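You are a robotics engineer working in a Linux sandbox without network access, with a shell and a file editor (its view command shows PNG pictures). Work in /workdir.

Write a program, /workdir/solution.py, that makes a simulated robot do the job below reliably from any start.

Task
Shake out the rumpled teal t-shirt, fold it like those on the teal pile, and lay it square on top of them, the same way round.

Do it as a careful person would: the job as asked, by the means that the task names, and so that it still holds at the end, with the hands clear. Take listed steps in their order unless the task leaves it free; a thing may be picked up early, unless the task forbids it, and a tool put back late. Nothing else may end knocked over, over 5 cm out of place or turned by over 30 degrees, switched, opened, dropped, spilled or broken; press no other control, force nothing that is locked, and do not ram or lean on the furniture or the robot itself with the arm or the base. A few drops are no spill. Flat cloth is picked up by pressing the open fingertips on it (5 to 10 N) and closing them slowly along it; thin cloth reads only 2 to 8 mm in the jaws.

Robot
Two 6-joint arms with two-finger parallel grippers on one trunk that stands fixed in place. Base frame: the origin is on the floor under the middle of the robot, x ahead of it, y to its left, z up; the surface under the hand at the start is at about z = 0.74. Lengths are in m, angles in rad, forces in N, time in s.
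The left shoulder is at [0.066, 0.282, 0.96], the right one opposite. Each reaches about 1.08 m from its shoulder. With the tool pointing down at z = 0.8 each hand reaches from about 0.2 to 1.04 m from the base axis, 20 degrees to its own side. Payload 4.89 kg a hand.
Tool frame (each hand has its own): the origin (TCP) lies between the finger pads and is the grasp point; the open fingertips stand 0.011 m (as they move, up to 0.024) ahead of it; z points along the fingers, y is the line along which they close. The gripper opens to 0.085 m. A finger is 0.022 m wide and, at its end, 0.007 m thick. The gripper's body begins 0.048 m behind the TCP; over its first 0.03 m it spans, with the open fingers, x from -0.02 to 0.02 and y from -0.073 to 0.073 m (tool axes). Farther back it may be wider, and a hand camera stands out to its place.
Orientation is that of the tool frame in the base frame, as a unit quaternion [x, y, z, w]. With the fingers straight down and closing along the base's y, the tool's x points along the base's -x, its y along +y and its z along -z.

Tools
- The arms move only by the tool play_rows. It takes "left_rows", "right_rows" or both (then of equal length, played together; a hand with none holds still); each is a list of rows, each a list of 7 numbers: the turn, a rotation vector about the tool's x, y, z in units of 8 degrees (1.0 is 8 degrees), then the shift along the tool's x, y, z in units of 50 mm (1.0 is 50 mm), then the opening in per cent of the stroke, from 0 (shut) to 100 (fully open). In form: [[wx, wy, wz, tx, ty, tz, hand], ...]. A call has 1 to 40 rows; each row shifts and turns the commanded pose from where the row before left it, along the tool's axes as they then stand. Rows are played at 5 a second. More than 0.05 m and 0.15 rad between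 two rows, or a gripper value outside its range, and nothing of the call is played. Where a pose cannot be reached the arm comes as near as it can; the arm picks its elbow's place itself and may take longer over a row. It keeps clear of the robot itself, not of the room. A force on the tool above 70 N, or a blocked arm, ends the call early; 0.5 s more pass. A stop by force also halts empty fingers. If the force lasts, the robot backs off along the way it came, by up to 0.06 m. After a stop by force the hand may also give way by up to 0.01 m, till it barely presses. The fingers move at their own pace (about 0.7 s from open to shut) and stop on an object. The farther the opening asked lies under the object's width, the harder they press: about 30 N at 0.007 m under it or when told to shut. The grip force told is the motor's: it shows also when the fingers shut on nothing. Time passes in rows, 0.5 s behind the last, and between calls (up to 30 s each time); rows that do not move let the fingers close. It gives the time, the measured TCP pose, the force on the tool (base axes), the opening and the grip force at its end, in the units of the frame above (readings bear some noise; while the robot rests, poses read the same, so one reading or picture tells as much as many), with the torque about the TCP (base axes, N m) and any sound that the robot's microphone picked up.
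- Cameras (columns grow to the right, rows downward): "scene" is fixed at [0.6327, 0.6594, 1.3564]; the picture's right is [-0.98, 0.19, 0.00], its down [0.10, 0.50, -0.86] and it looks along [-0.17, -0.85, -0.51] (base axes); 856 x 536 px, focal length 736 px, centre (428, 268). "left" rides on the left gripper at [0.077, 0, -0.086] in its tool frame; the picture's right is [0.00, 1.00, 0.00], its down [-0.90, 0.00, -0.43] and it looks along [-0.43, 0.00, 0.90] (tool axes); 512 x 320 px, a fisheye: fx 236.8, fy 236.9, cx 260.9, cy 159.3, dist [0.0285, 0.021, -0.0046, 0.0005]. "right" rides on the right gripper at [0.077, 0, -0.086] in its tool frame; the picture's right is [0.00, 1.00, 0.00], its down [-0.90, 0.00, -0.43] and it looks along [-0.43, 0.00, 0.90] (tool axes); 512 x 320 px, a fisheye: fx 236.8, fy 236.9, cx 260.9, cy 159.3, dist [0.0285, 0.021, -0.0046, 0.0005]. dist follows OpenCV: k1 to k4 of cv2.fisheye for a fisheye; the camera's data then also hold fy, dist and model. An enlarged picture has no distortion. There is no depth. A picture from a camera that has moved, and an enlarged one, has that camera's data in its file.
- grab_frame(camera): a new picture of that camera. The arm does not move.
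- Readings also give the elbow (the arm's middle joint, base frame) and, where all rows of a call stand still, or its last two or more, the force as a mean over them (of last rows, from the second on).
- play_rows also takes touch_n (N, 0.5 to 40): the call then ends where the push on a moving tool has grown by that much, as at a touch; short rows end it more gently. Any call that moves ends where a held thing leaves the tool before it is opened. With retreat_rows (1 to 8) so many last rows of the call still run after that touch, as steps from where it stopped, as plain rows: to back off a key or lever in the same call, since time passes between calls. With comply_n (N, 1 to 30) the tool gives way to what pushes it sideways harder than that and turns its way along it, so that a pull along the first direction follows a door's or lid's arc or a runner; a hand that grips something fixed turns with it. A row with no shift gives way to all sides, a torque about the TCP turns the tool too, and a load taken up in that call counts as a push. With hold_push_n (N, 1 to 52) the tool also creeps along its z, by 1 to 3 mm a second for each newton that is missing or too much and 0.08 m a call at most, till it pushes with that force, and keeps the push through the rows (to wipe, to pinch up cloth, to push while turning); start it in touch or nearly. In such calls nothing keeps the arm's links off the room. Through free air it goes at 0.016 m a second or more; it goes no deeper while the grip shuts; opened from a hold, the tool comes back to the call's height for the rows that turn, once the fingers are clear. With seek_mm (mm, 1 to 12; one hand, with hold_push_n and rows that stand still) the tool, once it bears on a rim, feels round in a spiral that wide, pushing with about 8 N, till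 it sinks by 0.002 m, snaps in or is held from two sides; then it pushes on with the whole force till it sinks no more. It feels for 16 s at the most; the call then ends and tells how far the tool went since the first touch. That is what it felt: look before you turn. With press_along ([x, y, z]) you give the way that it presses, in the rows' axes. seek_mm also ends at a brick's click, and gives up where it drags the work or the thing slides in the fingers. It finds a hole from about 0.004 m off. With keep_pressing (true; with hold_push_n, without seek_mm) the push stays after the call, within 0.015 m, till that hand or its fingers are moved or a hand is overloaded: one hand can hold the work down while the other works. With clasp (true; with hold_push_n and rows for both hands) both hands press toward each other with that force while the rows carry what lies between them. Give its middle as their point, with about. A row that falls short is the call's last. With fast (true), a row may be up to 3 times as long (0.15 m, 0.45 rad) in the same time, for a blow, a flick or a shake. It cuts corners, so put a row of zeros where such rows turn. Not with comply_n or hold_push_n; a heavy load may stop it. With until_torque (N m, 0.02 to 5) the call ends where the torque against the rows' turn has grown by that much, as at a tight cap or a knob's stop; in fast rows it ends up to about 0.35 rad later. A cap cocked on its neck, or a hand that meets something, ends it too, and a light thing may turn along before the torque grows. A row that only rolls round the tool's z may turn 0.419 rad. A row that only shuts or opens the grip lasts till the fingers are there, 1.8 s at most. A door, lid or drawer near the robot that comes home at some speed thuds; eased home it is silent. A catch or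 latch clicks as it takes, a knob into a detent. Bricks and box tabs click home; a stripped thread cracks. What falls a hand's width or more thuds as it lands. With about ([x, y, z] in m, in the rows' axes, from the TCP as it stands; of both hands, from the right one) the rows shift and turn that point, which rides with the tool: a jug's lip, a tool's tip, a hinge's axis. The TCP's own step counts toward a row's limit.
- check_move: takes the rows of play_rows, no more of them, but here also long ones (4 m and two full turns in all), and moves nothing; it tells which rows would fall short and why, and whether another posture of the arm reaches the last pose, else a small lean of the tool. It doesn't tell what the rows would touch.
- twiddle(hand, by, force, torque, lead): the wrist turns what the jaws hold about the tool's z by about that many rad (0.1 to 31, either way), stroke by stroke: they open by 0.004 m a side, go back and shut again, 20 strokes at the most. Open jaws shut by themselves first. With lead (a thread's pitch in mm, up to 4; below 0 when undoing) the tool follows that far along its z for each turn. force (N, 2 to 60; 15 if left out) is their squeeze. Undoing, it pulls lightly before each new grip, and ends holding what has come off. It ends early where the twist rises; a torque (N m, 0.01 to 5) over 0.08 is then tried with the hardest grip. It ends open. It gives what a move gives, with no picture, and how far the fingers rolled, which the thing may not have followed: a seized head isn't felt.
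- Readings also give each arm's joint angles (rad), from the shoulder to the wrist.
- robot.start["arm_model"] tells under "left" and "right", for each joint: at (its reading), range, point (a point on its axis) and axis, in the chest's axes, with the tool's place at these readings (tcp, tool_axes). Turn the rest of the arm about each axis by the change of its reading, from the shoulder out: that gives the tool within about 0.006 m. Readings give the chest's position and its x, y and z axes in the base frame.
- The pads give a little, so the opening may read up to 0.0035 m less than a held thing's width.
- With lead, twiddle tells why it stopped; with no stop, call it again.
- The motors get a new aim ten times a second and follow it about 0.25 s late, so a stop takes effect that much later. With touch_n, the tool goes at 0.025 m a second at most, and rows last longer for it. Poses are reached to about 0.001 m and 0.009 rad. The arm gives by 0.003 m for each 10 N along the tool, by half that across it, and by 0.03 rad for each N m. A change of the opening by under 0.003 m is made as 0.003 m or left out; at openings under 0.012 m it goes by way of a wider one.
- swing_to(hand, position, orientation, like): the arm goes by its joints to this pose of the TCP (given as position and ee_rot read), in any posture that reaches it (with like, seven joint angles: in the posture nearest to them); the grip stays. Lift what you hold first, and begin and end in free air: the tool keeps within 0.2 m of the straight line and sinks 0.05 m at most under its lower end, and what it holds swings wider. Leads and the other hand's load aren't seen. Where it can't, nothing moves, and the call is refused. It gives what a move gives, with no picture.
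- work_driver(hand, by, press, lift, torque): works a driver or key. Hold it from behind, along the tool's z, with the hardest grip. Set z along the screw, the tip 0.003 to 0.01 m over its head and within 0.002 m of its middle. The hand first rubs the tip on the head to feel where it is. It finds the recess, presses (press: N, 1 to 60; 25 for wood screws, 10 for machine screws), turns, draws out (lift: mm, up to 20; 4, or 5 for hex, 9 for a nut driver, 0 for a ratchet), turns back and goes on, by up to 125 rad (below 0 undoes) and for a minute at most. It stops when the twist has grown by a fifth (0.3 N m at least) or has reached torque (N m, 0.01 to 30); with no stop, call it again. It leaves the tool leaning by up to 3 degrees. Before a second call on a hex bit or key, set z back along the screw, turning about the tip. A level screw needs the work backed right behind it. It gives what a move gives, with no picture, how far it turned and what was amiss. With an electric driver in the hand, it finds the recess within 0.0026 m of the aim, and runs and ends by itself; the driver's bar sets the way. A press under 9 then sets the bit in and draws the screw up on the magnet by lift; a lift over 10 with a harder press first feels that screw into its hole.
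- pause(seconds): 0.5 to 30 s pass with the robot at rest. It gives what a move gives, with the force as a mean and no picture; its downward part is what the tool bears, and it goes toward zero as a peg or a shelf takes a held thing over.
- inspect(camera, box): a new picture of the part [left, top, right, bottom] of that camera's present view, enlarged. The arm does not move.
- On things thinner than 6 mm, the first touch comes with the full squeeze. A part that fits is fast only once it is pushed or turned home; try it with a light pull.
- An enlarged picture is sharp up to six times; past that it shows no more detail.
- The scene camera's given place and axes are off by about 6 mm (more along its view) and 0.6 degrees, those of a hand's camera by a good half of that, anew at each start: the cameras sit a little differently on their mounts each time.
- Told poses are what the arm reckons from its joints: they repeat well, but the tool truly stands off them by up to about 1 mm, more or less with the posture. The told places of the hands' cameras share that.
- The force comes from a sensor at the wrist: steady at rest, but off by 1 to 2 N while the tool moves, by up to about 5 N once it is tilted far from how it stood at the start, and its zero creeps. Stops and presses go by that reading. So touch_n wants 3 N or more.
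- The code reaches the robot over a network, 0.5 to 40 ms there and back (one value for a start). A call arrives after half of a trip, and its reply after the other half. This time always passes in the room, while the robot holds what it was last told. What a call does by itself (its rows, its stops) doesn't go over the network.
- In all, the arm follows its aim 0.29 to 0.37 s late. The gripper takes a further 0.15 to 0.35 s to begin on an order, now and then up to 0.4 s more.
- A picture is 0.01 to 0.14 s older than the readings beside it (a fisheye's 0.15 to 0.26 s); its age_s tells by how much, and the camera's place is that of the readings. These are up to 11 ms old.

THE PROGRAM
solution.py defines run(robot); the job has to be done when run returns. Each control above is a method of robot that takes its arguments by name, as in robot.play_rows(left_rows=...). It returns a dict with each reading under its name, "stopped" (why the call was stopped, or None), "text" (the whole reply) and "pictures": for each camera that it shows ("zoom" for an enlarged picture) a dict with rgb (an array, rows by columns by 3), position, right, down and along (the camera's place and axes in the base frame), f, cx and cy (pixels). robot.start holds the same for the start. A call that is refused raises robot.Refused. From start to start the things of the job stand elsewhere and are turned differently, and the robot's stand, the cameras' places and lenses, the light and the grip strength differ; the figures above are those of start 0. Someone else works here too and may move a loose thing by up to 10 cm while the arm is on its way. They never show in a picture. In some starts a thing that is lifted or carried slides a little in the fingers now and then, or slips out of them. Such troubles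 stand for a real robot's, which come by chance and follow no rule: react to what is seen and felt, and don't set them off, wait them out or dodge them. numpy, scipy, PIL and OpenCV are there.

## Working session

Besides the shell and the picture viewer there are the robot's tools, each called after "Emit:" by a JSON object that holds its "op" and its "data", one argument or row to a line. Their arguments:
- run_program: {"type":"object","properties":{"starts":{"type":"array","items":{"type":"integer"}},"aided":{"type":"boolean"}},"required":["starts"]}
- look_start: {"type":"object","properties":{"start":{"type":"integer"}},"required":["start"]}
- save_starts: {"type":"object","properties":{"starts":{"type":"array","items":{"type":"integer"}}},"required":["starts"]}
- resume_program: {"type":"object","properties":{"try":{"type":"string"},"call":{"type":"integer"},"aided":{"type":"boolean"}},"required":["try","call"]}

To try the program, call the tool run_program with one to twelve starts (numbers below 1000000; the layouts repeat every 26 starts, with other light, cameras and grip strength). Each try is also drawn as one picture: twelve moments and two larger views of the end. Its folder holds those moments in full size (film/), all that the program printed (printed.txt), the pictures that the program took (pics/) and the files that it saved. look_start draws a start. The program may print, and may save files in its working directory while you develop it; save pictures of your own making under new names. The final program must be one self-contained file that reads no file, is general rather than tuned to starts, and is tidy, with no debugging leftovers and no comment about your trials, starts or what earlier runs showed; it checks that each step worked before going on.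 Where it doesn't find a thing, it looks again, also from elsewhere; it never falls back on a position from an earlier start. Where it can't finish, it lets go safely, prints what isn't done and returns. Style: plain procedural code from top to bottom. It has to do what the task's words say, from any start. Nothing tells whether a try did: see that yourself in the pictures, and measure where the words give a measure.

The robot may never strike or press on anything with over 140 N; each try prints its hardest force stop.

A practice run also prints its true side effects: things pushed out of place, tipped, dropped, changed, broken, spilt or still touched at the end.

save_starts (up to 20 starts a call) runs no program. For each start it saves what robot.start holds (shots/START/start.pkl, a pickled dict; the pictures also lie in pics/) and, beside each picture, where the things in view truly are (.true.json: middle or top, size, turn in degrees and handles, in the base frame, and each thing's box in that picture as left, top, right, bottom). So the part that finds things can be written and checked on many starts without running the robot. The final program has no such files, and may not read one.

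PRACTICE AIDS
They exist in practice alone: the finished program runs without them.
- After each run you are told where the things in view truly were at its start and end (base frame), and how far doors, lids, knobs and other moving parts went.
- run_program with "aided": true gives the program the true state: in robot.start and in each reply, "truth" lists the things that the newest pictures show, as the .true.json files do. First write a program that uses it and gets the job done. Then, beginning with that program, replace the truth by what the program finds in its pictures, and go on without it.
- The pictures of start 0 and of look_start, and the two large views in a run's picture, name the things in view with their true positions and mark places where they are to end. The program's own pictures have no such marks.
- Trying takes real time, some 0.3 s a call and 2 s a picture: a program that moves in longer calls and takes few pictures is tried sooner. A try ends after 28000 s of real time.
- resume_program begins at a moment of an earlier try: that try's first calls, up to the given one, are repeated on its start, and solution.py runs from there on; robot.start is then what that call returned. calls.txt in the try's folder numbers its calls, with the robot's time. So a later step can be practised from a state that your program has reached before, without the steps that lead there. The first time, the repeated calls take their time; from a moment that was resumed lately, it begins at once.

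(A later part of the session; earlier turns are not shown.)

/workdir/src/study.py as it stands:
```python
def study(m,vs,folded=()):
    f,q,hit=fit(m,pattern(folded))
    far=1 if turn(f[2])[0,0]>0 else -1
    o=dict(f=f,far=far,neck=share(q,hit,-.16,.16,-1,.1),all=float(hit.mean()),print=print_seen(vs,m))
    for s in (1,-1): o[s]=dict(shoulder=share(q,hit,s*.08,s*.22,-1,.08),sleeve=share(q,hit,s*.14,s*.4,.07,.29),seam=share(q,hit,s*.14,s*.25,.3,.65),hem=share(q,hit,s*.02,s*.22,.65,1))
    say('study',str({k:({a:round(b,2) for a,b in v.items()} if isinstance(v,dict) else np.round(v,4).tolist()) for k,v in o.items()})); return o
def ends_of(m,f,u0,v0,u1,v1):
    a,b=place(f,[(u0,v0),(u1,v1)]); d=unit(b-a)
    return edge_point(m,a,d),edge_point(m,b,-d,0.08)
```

View /workdir/tmp/m2.png

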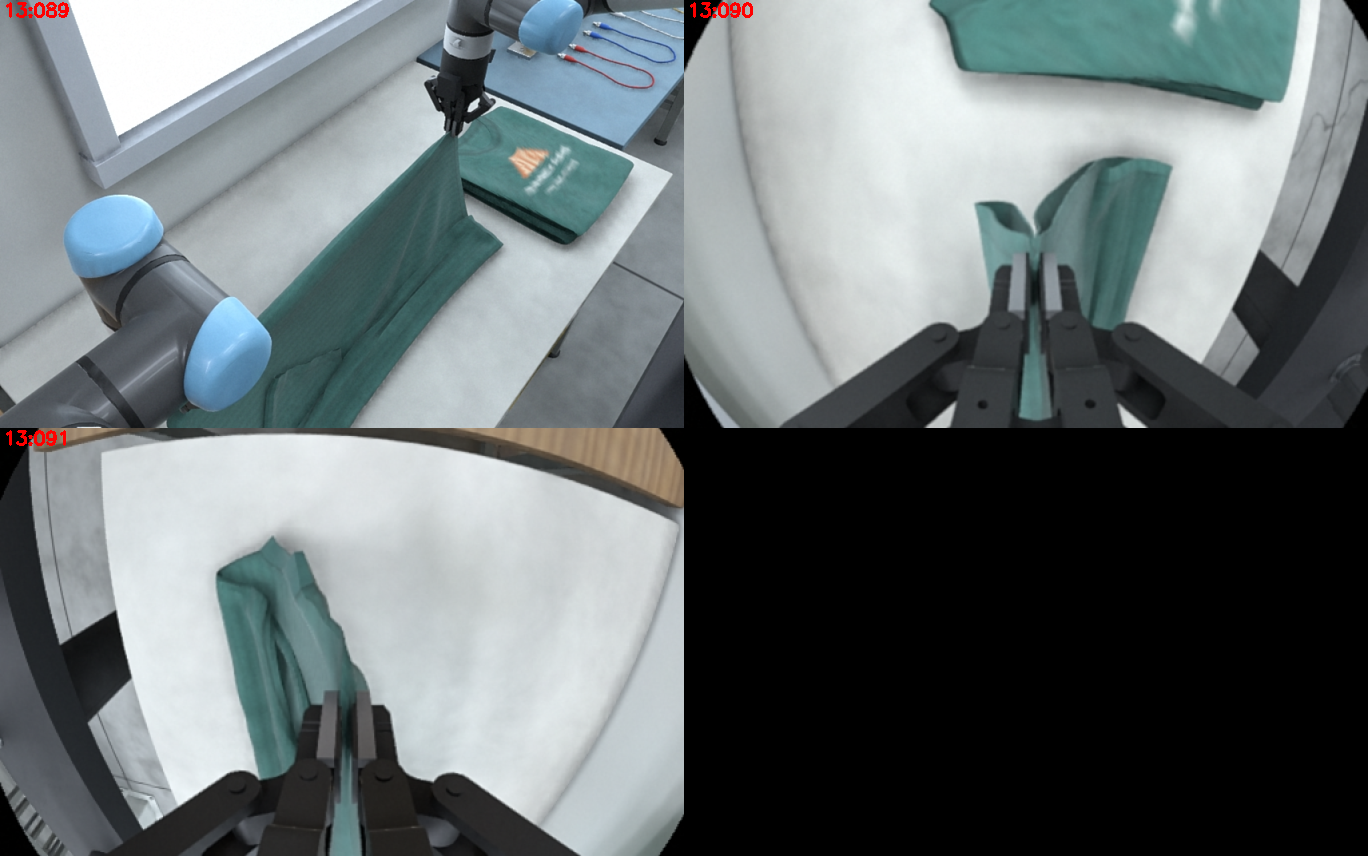

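```bash
cd /workdir; ls; ls src tmp runs; cat mk.sh; wc -l src/*; cat src/lib0.py src/see.py src/fit.py
```

```text
mk.sh
pics
runs
shots
solution.py
src
start0
tmp
runs:
003_start6
004_start6
005_start10
005_start12
005_start14
005_start6
006_start1
006_start10
006_start13
006_start14
006_start17
006_start19
006_start20
006_start22
006_start25
006_start3
006_start6
006_start9
007_start13
007_start17
007_start22
007_start3
007_start6
007_start9
008_start0
008_start13
008_start17
008_start22
008_start3
008_start6
009_start0
009_start13
009_start17
009_start22
009_start3
009_start6
010_start13
011_start13
012_start13
013_start6
014_start13
015_start13
016_start6
017_start13

src:
act.py
act_old.py
arm.py
e1.py
e2.py
e3.py
e4.py
e5.py
e6.py
e7.py
e8.py
fit.py
lib0.py
pile.py
see.py
study.py

tmp:
m1.png
m2.png
mock.py
mock5.py
mock6.py
mont.py
ov.py
pics.py
sheet.py
t1.py
t2.py
t3.py
t4.py
t5.py
vis.py
cd /workdir; cat src/lib0.py src/see.py src/fit.py src/arm.py src/act.py src/study.py src/pile.py src/$1.py > solution.py && python3 -c "import solution"
   94 src/act.py
   72 src/act_old.py
   53 src/arm.py
   20 src/e1.py
   11 src/e2.py
   19 src/e3.py
   88 src/e4.py
   75 src/e5.py
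   14 src/e6.py
   68 src/e7.py
   11 src/e8.py
   46 src/fit.py
   63 src/lib0.py
   24 src/pile.py
   85 src/see.py
    9 src/study.py
  752 total
import time, pickle
import numpy as np, cv2
from scipy.spatial.transform import Rotation as Rot
from scipy.spatial import cKDTree
from scipy.ndimage import gaussian_filter1d
HANDS=('left','right'); SIDE={'left':1,'right':-1}; OTHER={'left':'right','right':'left'}
S={}; W={}
def say(*a):
    with open('log.txt','a') as f: print(*a,file=f)
def dump(name,**d):
    pickle.dump(dict(d,r={k:v for k,v in S['r'].items() if k not in('pictures','arm_model')},T=S.get('T'),W=dict(W)),open(f"{S['n']:03d}_{name}.pkl",'wb'))
def log(r,label):
    S['n']=S.get('n',0)+1
    o=f"{S['n']:3d} {label} t={r['clock']} R{time.time()-S['t0']:.0f}"+(f" STOP {r['stopped'][:90]}" if r['stopped'] else '')
    for h in HANDS: o+=f" | {h[0]} {np.round(r[h+'_position'],3).tolist()} F{r[h+'_wrist_force']} w{r[h+'_width']} g{r[h+'_grasp_force']}"
    say(o)
    for t in (r.get('truth') or []):
        if 'neck' in t: S['T']=t; say('      T',t['own_corners'],t['neck'],t['lies_open'])
    known=('clock','left_','right_','chest','left joints','right joints','stopped in')
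    for l in r['text'].split('\n'):
        if not l.startswith(known): say('      >',l[:300])
def begin(robot):
    S['t0']=time.time(); S['robot']=robot; S['r']=robot.start; S['n']=-1
    S['grip']={h:(100 if robot.start[h+'_width']>0.02 else 0) for h in HANDS}
    log(robot.start,'start')
def pose(h):
    return np.array(S['r'][h+'_position']),Rot.from_quat(S['r'][h+'_ee_rot'])
def aim(az=0,tilt=0,yaw=0):
    a=np.radians(az)
    return Rot.from_rotvec(np.radians(tilt)*np.array([np.sin(a),-np.cos(a),0]))*Rot.from_euler('z',yaw,degrees=True)*Rot.from_quat([0,1,0,0])
def stretch(h,p,R):
    z=R.apply([0,0,1]); w=np.array(p)-0.242*z-[0.06,0.42*SIDE[h],0.96]
    r=np.hypot(w[0],w[1]); phi=np.arctan2(w[1],w[0])+SIDE[h]*np.arcsin(min(1,0.134/r))
    n=np.array([-np.sin(phi),np.cos(phi),0]); a=np.cross(z,n); s=np.linalg.norm(a); w=w-0.1*a/s
    return float(np.hypot(w[0]*np.cos(phi)+w[1]*np.sin(phi),w[2])),float(s)
def move(label,*legs,**kw):
    cur={h:pose(h) for h in HANDS}; used=[h for h in HANDS if any(h in l for l in legs)]
    rows={h:[] for h in used}; k=2.9 if kw.get('fast') else 0.97
    for leg in legs:
        n=leg.get('n',1); tg={}
        for h in used:
            p,R,g=leg.get(h,(None,None,None))
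            tg[h]=(cur[h][0] if p is None else np.array(p,float),cur[h][1] if R is None else R,S['grip'][h] if g is None else g)
            n=max(n,int(np.ceil(np.linalg.norm(tg[h][0]-cur[h][0])/min(leg.get('step',1),0.05*k))),int(np.ceil((cur[h][1].inv()*tg[h][1]).magnitude()/(0.15*k))))
        for h in used:
            (p0,R0),(p,R,g)=cur[h],tg[h]; rv=(R0.inv()*R).as_rotvec(); g0=S['grip'][h]
            for i in range(n):
                Ri=R0*Rot.from_rotvec(rv*i/n)
                gi=g0+(g-g0)*(i+1)/n if leg.get('ramp') else g
                rows[h].append([float(a) for a in (*(rv/n/np.radians(8)),*(Ri.inv().apply((p-p0)/n)/0.05),gi)])
            cur[h]=(p,R); S['grip'][h]=g
    for i in range(0,len(rows[used[0]]),40):
        r=S['r']=S['robot'].play_rows(**{h+'_rows':rows[h][i:i+40] for h in used},**kw); log(r,label+f"[{len(rows[used[0]][i:i+40])}]")
        if r['stopped']: break
    return r
def snap(cam):
    r=S['robot'].grab_frame(camera=cam); S['n']+=1
    for t in (r.get('truth') or []):
        if 'neck' in t: S['T']=t
    return r['pictures'][cam]
def wait(s):
    S['r']=S['robot'].pause(seconds=s); log(S['r'],'pause')
def ext(w): return 0.024-(0.057-np.sqrt(0.057**2-(w/2-0.006)**2))
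TOP=0.74; RES=0.0025; X0,X1,Y0,Y1=0.0,1.3,-1.1,0.95
GX,GY=np.meshgrid(np.arange(X0,X1,RES),np.arange(Y0,Y1,RES),indexing='ij')
def project(pic,P):
    d=np.asarray(P,np.float32)-np.float32(pic['position'])
    x,y,z=(d@np.float32(pic[k]) for k in ('right','down','along'))
    if pic.get('model')=='fisheye':
        r=np.hypot(x,y)+1e-9; t=np.arctan2(r,z); k=np.float32(pic['dist']); q=t*t
        s=t*(1+q*(k[0]+q*(k[1]+q*(k[2]+q*k[3]))))/r
        s=np.where(t<1.12,s,1e4)
    else:
        s=1/np.maximum(z,1e-4)
    return np.float32(pic['cx']+pic['f']*s*x),np.float32(pic['cy']+pic.get('fy',pic['f'])*s*y)
def own_fingers(pic,h):
    p,R=pose(h); w=S['r'][h+'_width']/2; m=np.zeros(pic['rgb'].shape[:2],np.uint8)
    boxes=[((-.024,.024),(-.078,.078),(-.085,-.043))]
    for s in (-1,1):
        boxes+=[((-.014,.014),(s*(w-.003),s*(w+.012)),(-.03,ext(2*w)+.003)),((-.018,.018),(s*(w-.006),s*(w+.03)),(-.05,ext(2*w)-.034))]
    for b in boxes:
        g=np.stack(np.meshgrid(*[np.linspace(*a,4) for a in b]),-1).reshape(-1,3)
        uv=np.stack(project(pic,p+R.apply(g)),-1); uv=uv[np.abs(uv).max(1)<5000]
        if len(uv)>2: cv2.fillConvexPoly(m,cv2.convexHull(np.int32(uv)),1)
    return m
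def top_view(pic,h,z=TOP+0.004):
    u,v=project(pic,np.stack([GX,GY,np.full_like(GX,z)],-1))
    free=1-own_fingers(pic,h); free[[0,-1]]=0; free[:,[0,-1]]=0
    return cv2.remap(pic['rgb'],u,v,cv2.INTER_LINEAR),cv2.remap(free,u,v,cv2.INTER_NEAREST)>0
def cell(xy): return int(round((xy[0]-X0)/RES)),int(round((xy[1]-Y0)/RES))
def spot(ij): return np.asarray(ij,float)*RES+[X0,Y0]
def unit(v): return np.asarray(v,float)/(np.linalg.norm(v)+1e-12)
def disc(r): return cv2.getStructuringElement(cv2.MORPH_ELLIPSE,(2*int(round(r/RES))+1,)*2)
def classify(img,ok):
    f=cv2.blur(img,(3,3)).astype(np.float32)+3
    zone=ok&(GX>0.5)&(GX<0.85)&(np.abs(GY-W.get('mid',0))<0.45)
    v=f[zone] if zone.sum()>500 else f[ok]
    b=v.min(1); white=np.median(v[b>=np.percentile(b,80)],0)
    r,g,b=np.moveaxis(f/white,-1,0)
    green=(g-r)/(g+r)
    teal=ok&(green>0.11)&(b<1.12*g)
    bare=ok&~teal&(r+g+b>1.3)
    return teal,bare,np.stack([r,g,b],-1)
def views(hands=HANDS):
    out=[]; pics={}
    for h in hands:
        pics[h]=snap(h); img,ok=top_view(pics[h],h); out.append((*classify(img,ok),ok))
    dump('look',pics=pics)
    return out
def blobs(m,least):
    m=cv2.morphologyEx(np.uint8(m),cv2.MORPH_OPEN,np.ones((3,3),np.uint8))
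    cs,_=cv2.findContours(cv2.morphologyEx(m,cv2.MORPH_CLOSE,disc(0.005)),cv2.RETR_EXTERNAL,cv2.CHAIN_APPROX_NONE)
    return [cv2.drawContours(np.zeros_like(m),[c],0,1,-1) for c in sorted(cs,key=cv2.contourArea,reverse=True) if cv2.contourArea(c)*RES**2>least]
def merged(vs):
    return np.any([v[0] for v in vs],0)&~np.any([v[1] for v in vs],0)
def outline(m):
    return spot(max(cv2.findContours(m,cv2.RETR_EXTERNAL,cv2.CHAIN_APPROX_NONE)[0],key=len)[:,0,::-1])
def step_at(profile,lo,hi):
    p=np.nan_to_num(np.convolve(profile,[1,1,1,1,0,-1,-1,-1,-1],'same'))
    return lo+int(np.argmax(p[lo:hi]))
def survey(vs):
    parts=blobs(merged(vs),0.015)
    printed=np.any([v[3]&(v[2][...,0]>1.35*v[2][...,2])&(v[2][...,0]>0.6) for v in vs],0)
    pile=max(parts,key=lambda m:(printed&(m>0)).sum())
    o=outline(pile); lo,hi=o.min(0),o.max(0)
    W['pile']=(lo,hi)
    rgb=np.ma.mean(np.ma.array([v[2] for v in vs],mask=[np.repeat((~v[3]|v[0])[...,None],3,-1) for v in vs]),0)
    (i0,j0),(i1,j1)=cell(lo),cell((hi[0],hi[1]+0.7))
    W['near']=spot((step_at(np.ma.median(rgb[:,j0:j1,1],1).filled(np.nan),max(5,i0-56),i0),0))[0]
    W['left']=spot((0,step_at(-np.ma.median(rgb[i0:i1,:,2],0).filled(np.nan),j1-40,min(j1+160,GX.shape[1]-5))))[1]
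    W['right']=hi[1]; W['mid']=(W['left']+W['right'])/2; W['far']=W['near']+0.7
def orange(v): return v[3]&(v[2][...,0]>1.3*v[2][...,2])&(v[2][...,0]>0.55)
def averaged(vs):
    yes,no=(cv2.GaussianBlur(np.sum([v[k] for v in vs],0,dtype=np.float32),(0,0),1.6) for k in (0,1))
    return yes>no+0.05
def shirt_mask(vs):
    lo,hi=W['pile']
    zone=(GX>W['near']-0.06)&(GX<W['far']+0.02)&(GY<W['left']+0.2)&(GY>lo[1])
    zone&=~((GX>lo[0]-0.02)&(GX<hi[0]+0.03)&(GY<hi[1]+0.012))
    printed=np.any([orange(v) for v in vs],0)&(GY<W['left']-0.02)&(GX>W['near']+0.02)
    parts=blobs((averaged(vs)|printed)&zone,0.003)
    return parts[0] if parts else None
def edge_point(m,p,d,reach=0.06):
    for t in np.arange(-reach,reach,RES/2):
        if m[cell(p+t*d)]: return p+t*d
def inward(m,p,r=0.05):
    q=spot(np.argwhere(m)); q=q[np.linalg.norm(q-p,axis=1)<r]
    return unit(q.mean(0)-p)
LONG=0.675; BODY=0.228; HALF=0.143; DEEP=0.372
HORN,SHOULDER,CUFF_TOP,CUFF_LOW,ARMPIT,HEM=(0.075,0),(0.212,0.062),(0.365,0.161),(0.282,0.286),(BODY,0.26),(BODY,LONG)
def pattern(folded=()):
    halves=[]
    for s in (1,-1):
        side=[(HALF,0.031),(HALF,LONG)] if s in folded else [SHOULDER,CUFF_TOP,CUFF_LOW,ARMPIT,HEM]
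        halves.append(np.array([(0.02,0.02),(0.05,0.012),HORN]+side)*[s,1])
    return np.vstack([halves[0],halves[1][::-1]])
def resample(poly,step):
    poly=np.vstack([poly,poly[:1]]); s=np.r_[0,np.cumsum(np.linalg.norm(np.diff(poly,axis=0),axis=1))]
    t=np.arange(0,s[-1]-step/2,step); p=np.stack([np.interp(t,s,poly[:,k]) for k in (0,1)],1)
    d=np.roll(p,-1,0)-np.roll(p,1,0)
    if np.sum(p[:,0]*d[:,1]-p[:,1]*d[:,0])<0: d=-d
    return p,np.stack([d[:,1],-d[:,0]],1)/np.linalg.norm(d,axis=1)[:,None]
def turn(a): return np.array([[np.cos(a),-np.sin(a)],[np.sin(a),np.cos(a)]])
def place(f,uv): return np.asarray(uv,float)@turn(f[2]).T+f[:2]
def local(f,xy): return (np.asarray(xy,float)-f[:2])@turn(f[2])
def rim(m):
    p,n=resample(gaussian_filter1d(outline(m),2,axis=0,mode='wrap'),0.005)
    keep=p[:,0]>W['near']+0.008
    return p[keep]+0.5*RES*n[keep],n[keep]
def fit(m,shape):
    p,n=rim(m); q,k=resample(shape,0.01); tree=cKDTree(np.c_[p,0.02*n])
    weight=np.where((q[:,1]<0.1)&(np.abs(q[:,0])<0.16),2.0,1.0)
    ps,ns=p[::2],n[::2]; guesses=[]
    for a in np.radians(np.arange(0,360,4)):
        i,j=np.nonzero(k@turn(a).T@ns.T>0.93)
        c=np.int32((ps[j]-(q[i]-[0,0.3])@turn(a).T+[0.5,1.6])/0.012)
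        votes=cv2.GaussianBlur(np.bincount(c[:,0]*270+c[:,1],weight[i],200*270).reshape(200,270),(3,3),0)
        b=np.unravel_index(votes.argmax(),votes.shape)
        guesses.append((votes[b],np.r_[(np.array(b)+0.5)*0.012-[0.5,1.6]-turn(a)@[0,0.3],a]))
    best=None
    for _,f in sorted(guesses,key=lambda g:-g[0])[:14]:
        for reach in (0.025,0.02,0.014,0.01,0.01):
            w=place(f,q); d,j=tree.query(np.c_[w,0.02*k@turn(f[2]).T]); g=weight*np.exp(-(d/reach)**2)
            r=w-w.mean(0); A=np.c_[n[j],r[:,0]*n[j,1]-r[:,1]*n[j,0]]
            e=np.linalg.solve(A.T@(A*g[:,None])+np.diag([0.1,0.1,0.01]),A.T@(g*((p[j]-w)*n[j]).sum(1)))
            f=np.r_[turn(e[2])@(f[:2]-w.mean(0))+w.mean(0)+e[:2],f[2]+e[2]]
        d,_=tree.query(np.c_[place(f,q),0.02*k@turn(f[2]).T]); hit=np.exp(-(d/0.014)**2)
        if best is None or weight@hit>best[0]: best=(weight@hit,f,hit)
    return best[1],q,best[2]
def share(q,hit,u0,u1,v0,v1):
    k=(q[:,0]>min(u0,u1))&(q[:,0]<max(u0,u1))&(q[:,1]>v0)&(q[:,1]<v1)
    return float(hit[k].mean())
def print_seen(vs,m):
    return max(float((v[3]&(m>0)&(v[2][...,0]>1.3*v[2][...,2])&(v[2][...,0]>0.55)).sum()) for v in vs)*RES**2
```

```bash
cd /workdir; cat src/arm.py src/act.py src/study.py src/pile.py
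```

```text
def at(xy,z): return np.array([xy[0],xy[1],z])
def bearing(h,xy): return np.degrees(np.arctan2(xy[1]-0.42*SIDE[h],xy[0]-0.06))
def radius(h,p): return np.hypot(p[0]-0.06,p[1]-0.42*SIDE[h])
def joints(h,p,R):
    base=np.array([0.06,0.42*SIDE[h],0.96]); z=R.apply([0,0,1]); wrist=p-0.242*z; w=wrist-base
    phi=np.arctan2(w[1],w[0])+SIDE[h]*np.arcsin(min(1,0.134/np.hypot(w[0],w[1])))
    n=np.array([-np.sin(phi),np.cos(phi),0]); a=np.cross(z,n); lean=np.linalg.norm(a); out=0.134*SIDE[h]*n
    inner=wrist-0.1*a/lean; line=inner+out-base; d=np.linalg.norm(line)
    along=np.clip((d*d+0.425**2-0.392**2)/(2*d),0,0.425)
    elbow=base+(along*line+np.sqrt(0.425**2-along**2)*np.cross(line,n))/d
    return np.array([p,wrist,inner,inner+out,elbow,elbow-out,base-out]),d,lean
def fits(h,p,R,most=0.80,least=0.2):
    _,d,lean=joints(h,p,R)
    body=p+R.apply([[0,0,-0.06],[0,0,-0.3],[0.04,0,-0.086]])
    low=p+R.apply([[0.11,0.025,-0.065],[0.11,-0.025,-0.065],[0,0.07,-0.05],[0,-0.07,-0.05],[-0.08,0,-0.13]])
    return least<d<most and lean>0.35 and body[:,0].max()<W.get('far',9)-0.135 and low[:,2].min()>TOP+0.008
def skeleton(h,p,R):
    j=joints(h,p,R)[0]; t=np.linspace(0,1,7)[:,None,None]
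    return np.vstack([(j[:-1]+t*(j[1:]-j[:-1])).reshape(-1,3),p+R.apply([0.065,0,-0.086])])
def gap(a,b): return float(np.sqrt(((a[:,None]-b)**2).sum(-1).min()))
def choose(points,options,room=0.16):
    good={h:[(c,R,skeleton(h,points[h],R)) for c,R in options[h][:30]] for h in points}
    if not all(good.values()): return None
    if len(good)==1: return {h:good[h][0][1] for h in good}
    a,b=min(((a,b) for a in good['left'] for b in good['right']),key=lambda k:k[0][0]+k[1][0]+2000*max(0,room-gap(k[0][2],k[1][2])))
    return {'left':a[1],'right':b[1]} if gap(a[2],b[2])>0.125 else None
def ranked(tries,test,most=30):
    out=[]
    for cost,R in sorted(tries,key=lambda t:t[0]):
        R=aim(*R)
        if test(R): out.append((cost,R))
        if len(out)==most: break
    return out
def pinch_options(h,xy,d,like=None,lean=0,floor=TOP):
    b=bearing(h,xy) if like is None else like; y0=(np.degrees(np.arctan2(d[1],d[0]))-b)%180-90+b
    tries=[(1.5*abs(e)+0.8*abs(t-lean*np.cos(np.radians(y0+e+f+90*SIDE[h])))+0.1*abs(y0+e+f-b),(y0+e+f,t,y0+e+f)) for e in range(-60,61,10) for t in range(-40,36,5) for f in (-180,0,180) if abs(y0+e+f-b)<115]
    return ranked(tries,lambda R:fits(h,at(xy,floor+0.02),R) and fits(h,at(xy,floor+0.08),R,0.812))
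def air_options(h,p,yaw,like,most=0.80):
    tries=[]
    for az in range(-180,180,15):
        for t in range(0 if az==0 else 10,101,10):
            z=np.r_[np.sin(np.radians(t))*np.array([np.cos(np.radians(az)),np.sin(np.radians(az))]),-np.cos(np.radians(t))]
            tries.append((np.degrees(np.arccos(np.clip(z@like,-1,1))),(az,t,yaw)))
    return ranked(tries,lambda R:fits(h,p,R,most,0.26))
def pointing(az,tilt): return aim(az,tilt).apply([0,0,1])
def reach_to(points,yaws,likes,**kw):
    R=choose(points,{h:air_options(h,p,yaws[h],likes[h]) for h,p in points.items()})
    if R is None: say('out of reach',points); return None
    return dict({h:(p,R[h],0) for h,p in points.items()},**kw)
def yaw_of(R):
    z=R.apply([0,0,1]); axis=np.cross(z,[0,0,-1]); n=np.linalg.norm(axis)
    y=(Rot.from_rotvec(axis/(n+1e-12)*np.arctan2(n,-z[2]))*R).apply([0,1,0])
    return np.degrees(np.arctan2(-y[0],y[1]))
def air_pose(h,p,yaw=0,least=0):
    b=bearing(h,p)
    for t in list(range(least,101,5))+list(range(-5,-41,-5)):
        R=aim(b,t,yaw)
        if fits(h,p,R,0.79): return R
def pitch_for(points,like,yaw=0):
    low=min(p[2] for p in points.values())-TOP
    for t in sorted(range(-35,int(min(101,36+600*max(0,low-0.04))),5),key=lambda t:abs(t-like)):
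        if all(fits(h,p,aim(0,t,yaw)) for h,p in points.items()): return t
def held(h): return S['r'][h+'_width']>0.0006 and S['grip'][h]==0
def tip_at(xy,z,R,wide=0):
    a=R.apply([0,0,1]); return at(xy,z+0.007*np.hypot(a[0],a[1]))-a*ext(0.085*wide/100)
def pinch_poses(spots,floor=TOP,yaws={},lean=0):
    points={h:at(p+0.015*d,floor+0.02) for h,(p,d) in spots.items()}
    return choose(points,{h:pinch_options(h,points[h],spots[h][1],yaws.get(h),lean,floor) for h in spots})
def pinch(spots,bite=0.035,margin=0.015,floor=TOP,**kw):
    R=pinch_poses(spots,floor,**kw)
    if R is None: say('no pose'); return None
    way={h:R[h].apply([0,1,0])[:2]*np.sign(R[h].apply([0,1,0])[:2]@spots[h][1]) for h in R}
    first={h:p+d*(bite-margin)/2 for h,(p,d) in spots.items()}
    wide=(bite+margin)/0.085*100; slide=0.4*(bite+margin)
    say('pinch',{h:(np.round(spots[h][0],3),np.round(R[h].as_euler('ZYX',degrees=True))) for h in R})
    def leg(order,lift,now,**kw):
        return dict({h:(tip_at(first[h]+way[h]*slide*(1-now),floor+lift,R[h],wide*now),R[h],wide*order) for h in R},**kw)
    move('above',leg(1,0.07,1),fast=True)
    move('pinch',leg(1,0.012,1,n=2),leg(1,0.0005,1,n=2),leg(0.75,0.0002,1),leg(0.5,0.0005,0.9),leg(0.25,0.0005,0.7),leg(0,0.0005,0.45),leg(0,0.001,0.15),leg(0,0.001,0))
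    if all(held(h) for h in R): return {h:first[h]+way[h]*slide for h in R}
def look_pose(h,y=None,x=None):
    p=np.array([x or min(W['near']+0.2,0.6),W['mid']+0.22*SIDE[h] if y is None else y,1.32])
    for t in range(-10,40,2):
        R=aim(0,t); c=p+R.apply([0.077,0,-0.086])
        if fits(h,p,R) and c[0]+(c[2]-TOP)*np.tan(np.radians(t-11))>W['near']-0.09: break
    return p,R,100
def look():
    move('look',{h:look_pose(h) for h in HANDS},fast=True)
    vs=views()
    return shirt_mask(vs),vs
def let_go(outward,wipe=0.05,wide=50):
    def leg(out,up,g,**kw): return dict({h:(pose(h)[0]+at(d*out,up),None,g) for h,d in outward.items()},**kw)
    move('open',leg(0,0,wide/2),leg(0.004,0,wide),leg(0.014,0,wide),leg(0.024,0,wide),leg(wipe+0.02,0,wide,n=2),leg(wipe+0.02,0.08,100,n=2))
def hang_and_trail(h,drop=False):
    o=OTHER[h]; s=SIDE[h]; x=max(W['near']+0.17,0.5); y=W['mid']-0.2*s
    while air_pose(h,np.array((x,y,1.58)),least=60) is None: y+=0.02*s
    top=np.array([x,y,1.58]); R=air_pose(h,top,yaw=bearing(h,(x,y)),least=60); p=pose(h)[0]
    away=np.array([0.45,W['mid']-0.55*s,1.15])
    if drop:
        move('lift',{h:(at(p,1.12),None,0)},{o:(None,None,100),h:(at(p,1.2),None,0),'n':3},fast=True)
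    move('hang',{h:(at(pose(h)[0],max(1.0,pose(h)[0][2])),None,0),o:(away,aim(),100)},{h:(top,R,0)},
         *[{h:(top+[0,0,d],None,0)} for d in (-0.12,-0.12,0,0,0)],fast=True)
    end=np.array([x,y+0.58*s,1.03]); b=bearing(h,end)
    move('trail',{h:(end,aim(b-20*s,40,b),0),o:(away,aim(),100),'step':0.085},{o:look_pose(o,y-0.1*s)},fast=True)
    while True:
        m=shirt_mask(views([o])); c=outline(m); end=pose(h)[0]
        tip=c[np.argmin(c[:,1]*s)]; run=np.linalg.norm(tip-end[:2])
        if run>0.36 or end[2]<0.9: break
        move('lower',{h:(end+[0,0.13*s,-0.14],None,0)})
    size=run+0.65*(end[2]-TOP); say('tip',tip,'run',run,'size',size)
    return tip,inward(m,tip),size
def abreast(span,x,z,y=None): return {h:np.array([x,(W['mid'] if y is None else y)+SIDE[h]*span/2,z]) for h in HANDS}
def both(points,like,**kw):
    t=pitch_for(points,like)
    return dict({h:(p,aim(0,t),0) for h,p in points.items()},**kw)
def farthest(span,z): return next(x for x in np.arange(W['far']-0.08,0.3,-0.01) if pitch_for(abreast(span,x,z),0) is not None)
def nearest(span,least): return next(x for x in np.arange(least,1,0.01) if all(fits(h,p,aim(0,-20)) for h,p in abreast(span,x,TOP+0.035).items()))
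def shake(span,x,z):
    t=pitch_for(abreast(span,x,z),40)
    return [both(abreast(span,x-dx,z),t) for dx in (0.12,0.12,0,0,0.12,0.12,0,0)]
def lay_away(span,drop):
    x0=max(W['near']+0.02,0.36); z=TOP+drop+0.05
    x1=min(x0+drop+0.06,W['far']-0.14,0.98)
    move('raise',{h:(at(pose(h)[0],max(pose(h)[0][2],0.95)),None,0) for h in HANDS},both(abreast(span,x0+0.2,z),40),*shake(span,x0+0.2,z),both(abreast(span,x0,z),30,n=4),fast=True)
    move('lay',both(abreast(span,x1-0.05,TOP+0.08),20,step=0.07),both(abreast(span,x1,TOP+0.033),20,n=2),fast=True)
    let_go({h:np.array([0,SIDE[h]]) for h in HANDS})
def tighten(most):
    r=move('tighten',{h:(pose(h)[0]+[0,SIDE[h]*most/2,0],None,0) for h in HANDS}|{'step':0.004},touch_n=4)
    wait(0.5)
    return float(pose('left')[0][1]-pose('right')[0][1])
def lay_toward(span,drop,least,shaken):
    z=TOP+drop+0.05; x0=farthest(span,z)
    move('raise',{h:(pose(h)[0]+[0,0,0.08],None,0) for h in HANDS},both(abreast(span,x0,z),50,step=0.09),fast=True)
    wait(0.5)
    was=span; span=tighten(max(0.03,0.62-span))-0.004; x0=min(x0,farthest(span,z)); x1=nearest(span,max(least,x0-drop-0.12))
    if shaken: move('shake',*shake(span,x0,z),both(abreast(span,x0,z),50,n=2),fast=True)
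    snap('scene')
    say('toward',x0,x1,drop,'span',was,span)
    low=max(0.07,drop-(x0-x1))
    mid=both(abreast(span,(x0+x1)/2+0.02,TOP+(drop+low)/2+0.01),40,step=0.06)
    move('lay',mid,both(abreast(span,x1+0.03,TOP+low),25,step=0.06),both(abreast(span,x1,TOP+0.033),25,n=2),fast=True)
    snap('scene')
    let_go({h:np.array([0,SIDE[h]]) for h in HANDS})
def pinch_pair(a,b,**kw):
    l,r=(a,b) if a[1]>b[1] else (b,a); d=unit(l-r)
    got=pinch({'left':(l,-d),'right':(r,d)},**kw)
    return got and float(np.linalg.norm(got['left']-got['right']))
def study(m,vs,folded=()):
    f,q,hit=fit(m,pattern(folded))
    far=1 if turn(f[2])[0,0]>0 else -1
    o=dict(f=f,far=far,neck=share(q,hit,-.16,.16,-1,.1),all=float(hit.mean()),print=print_seen(vs,m))
    for s in (1,-1): o[s]=dict(shoulder=share(q,hit,s*.08,s*.22,-1,.08),sleeve=share(q,hit,s*.14,s*.4,.07,.29),seam=share(q,hit,s*.14,s*.25,.3,.65),hem=share(q,hit,s*.02,s*.22,.65,1))
    say('study',str({k:({a:round(b,2) for a,b in v.items()} if isinstance(v,dict) else np.round(v,4).tolist()) for k,v in o.items()})); return o
def ends_of(m,f,u0,v0,u1,v1):
    a,b=place(f,[(u0,v0),(u1,v1)]); d=unit(b-a)
    return edge_point(m,a,d),edge_point(m,b,-d,0.08)
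def heading(a): return np.array([np.cos(a),np.sin(a)])
def beside(h,f,s,clear,lift=0,along=0):
    a=np.degrees(f[2]); R=aim(a-90*s,6,a-90); z=R.apply([0,0,1])
    return at(f[:2]+s*heading(f[2]+np.pi/2)*(HALF+clear+0.011)+along*heading(f[2]),TOP+0.004+lift)-0.011*z,R,100
def astride(f,clear,lift=0,**kw): return dict({h:beside(h,f,SIDE[h],clear,lift,0.025*SIDE[h]) for h in HANDS},**kw)
def push_pile(f,y):
    s=-np.sign(y-f[1]); h='right'; g=np.array([f[0],y,0])
    def leg(f,clear,lift=0,**kw): return dict({h:beside(h,f,s,clear,lift)},**kw)
    move('beside',leg(f,0.03,0.12),fast=True)
    move('push',leg(f,0.03,n=4),leg(f,0,n=3),leg(g,0,step=0.02))
    move('free',leg(g,0.02,n=2),leg(g,0.03,0.12))
    return g
def turn_pile(f,g):
    move('beside',astride(f,0.03,0.12),fast=True)
    move('down',astride(f,0.03,n=4),astride(f,0.006,n=3))
    for c in np.arange(0.004,-0.01,-0.0015):
        r=move('clamp',astride(f,c,n=1))
        if min(np.linalg.norm(r[h+'_wrist_force'][:2]) for h in HANDS)>5: break
    say('clear',c)
    for part in np.linspace(0,1,19)[1:].reshape(3,-1):
        r=move('turn',*[astride(f+(g-f)*k,c) for k in part])
        if r['stopped']: raise SystemExit
    move('free',astride(g,0.02,n=2),astride(g,0.03,0.12))
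    return g
```

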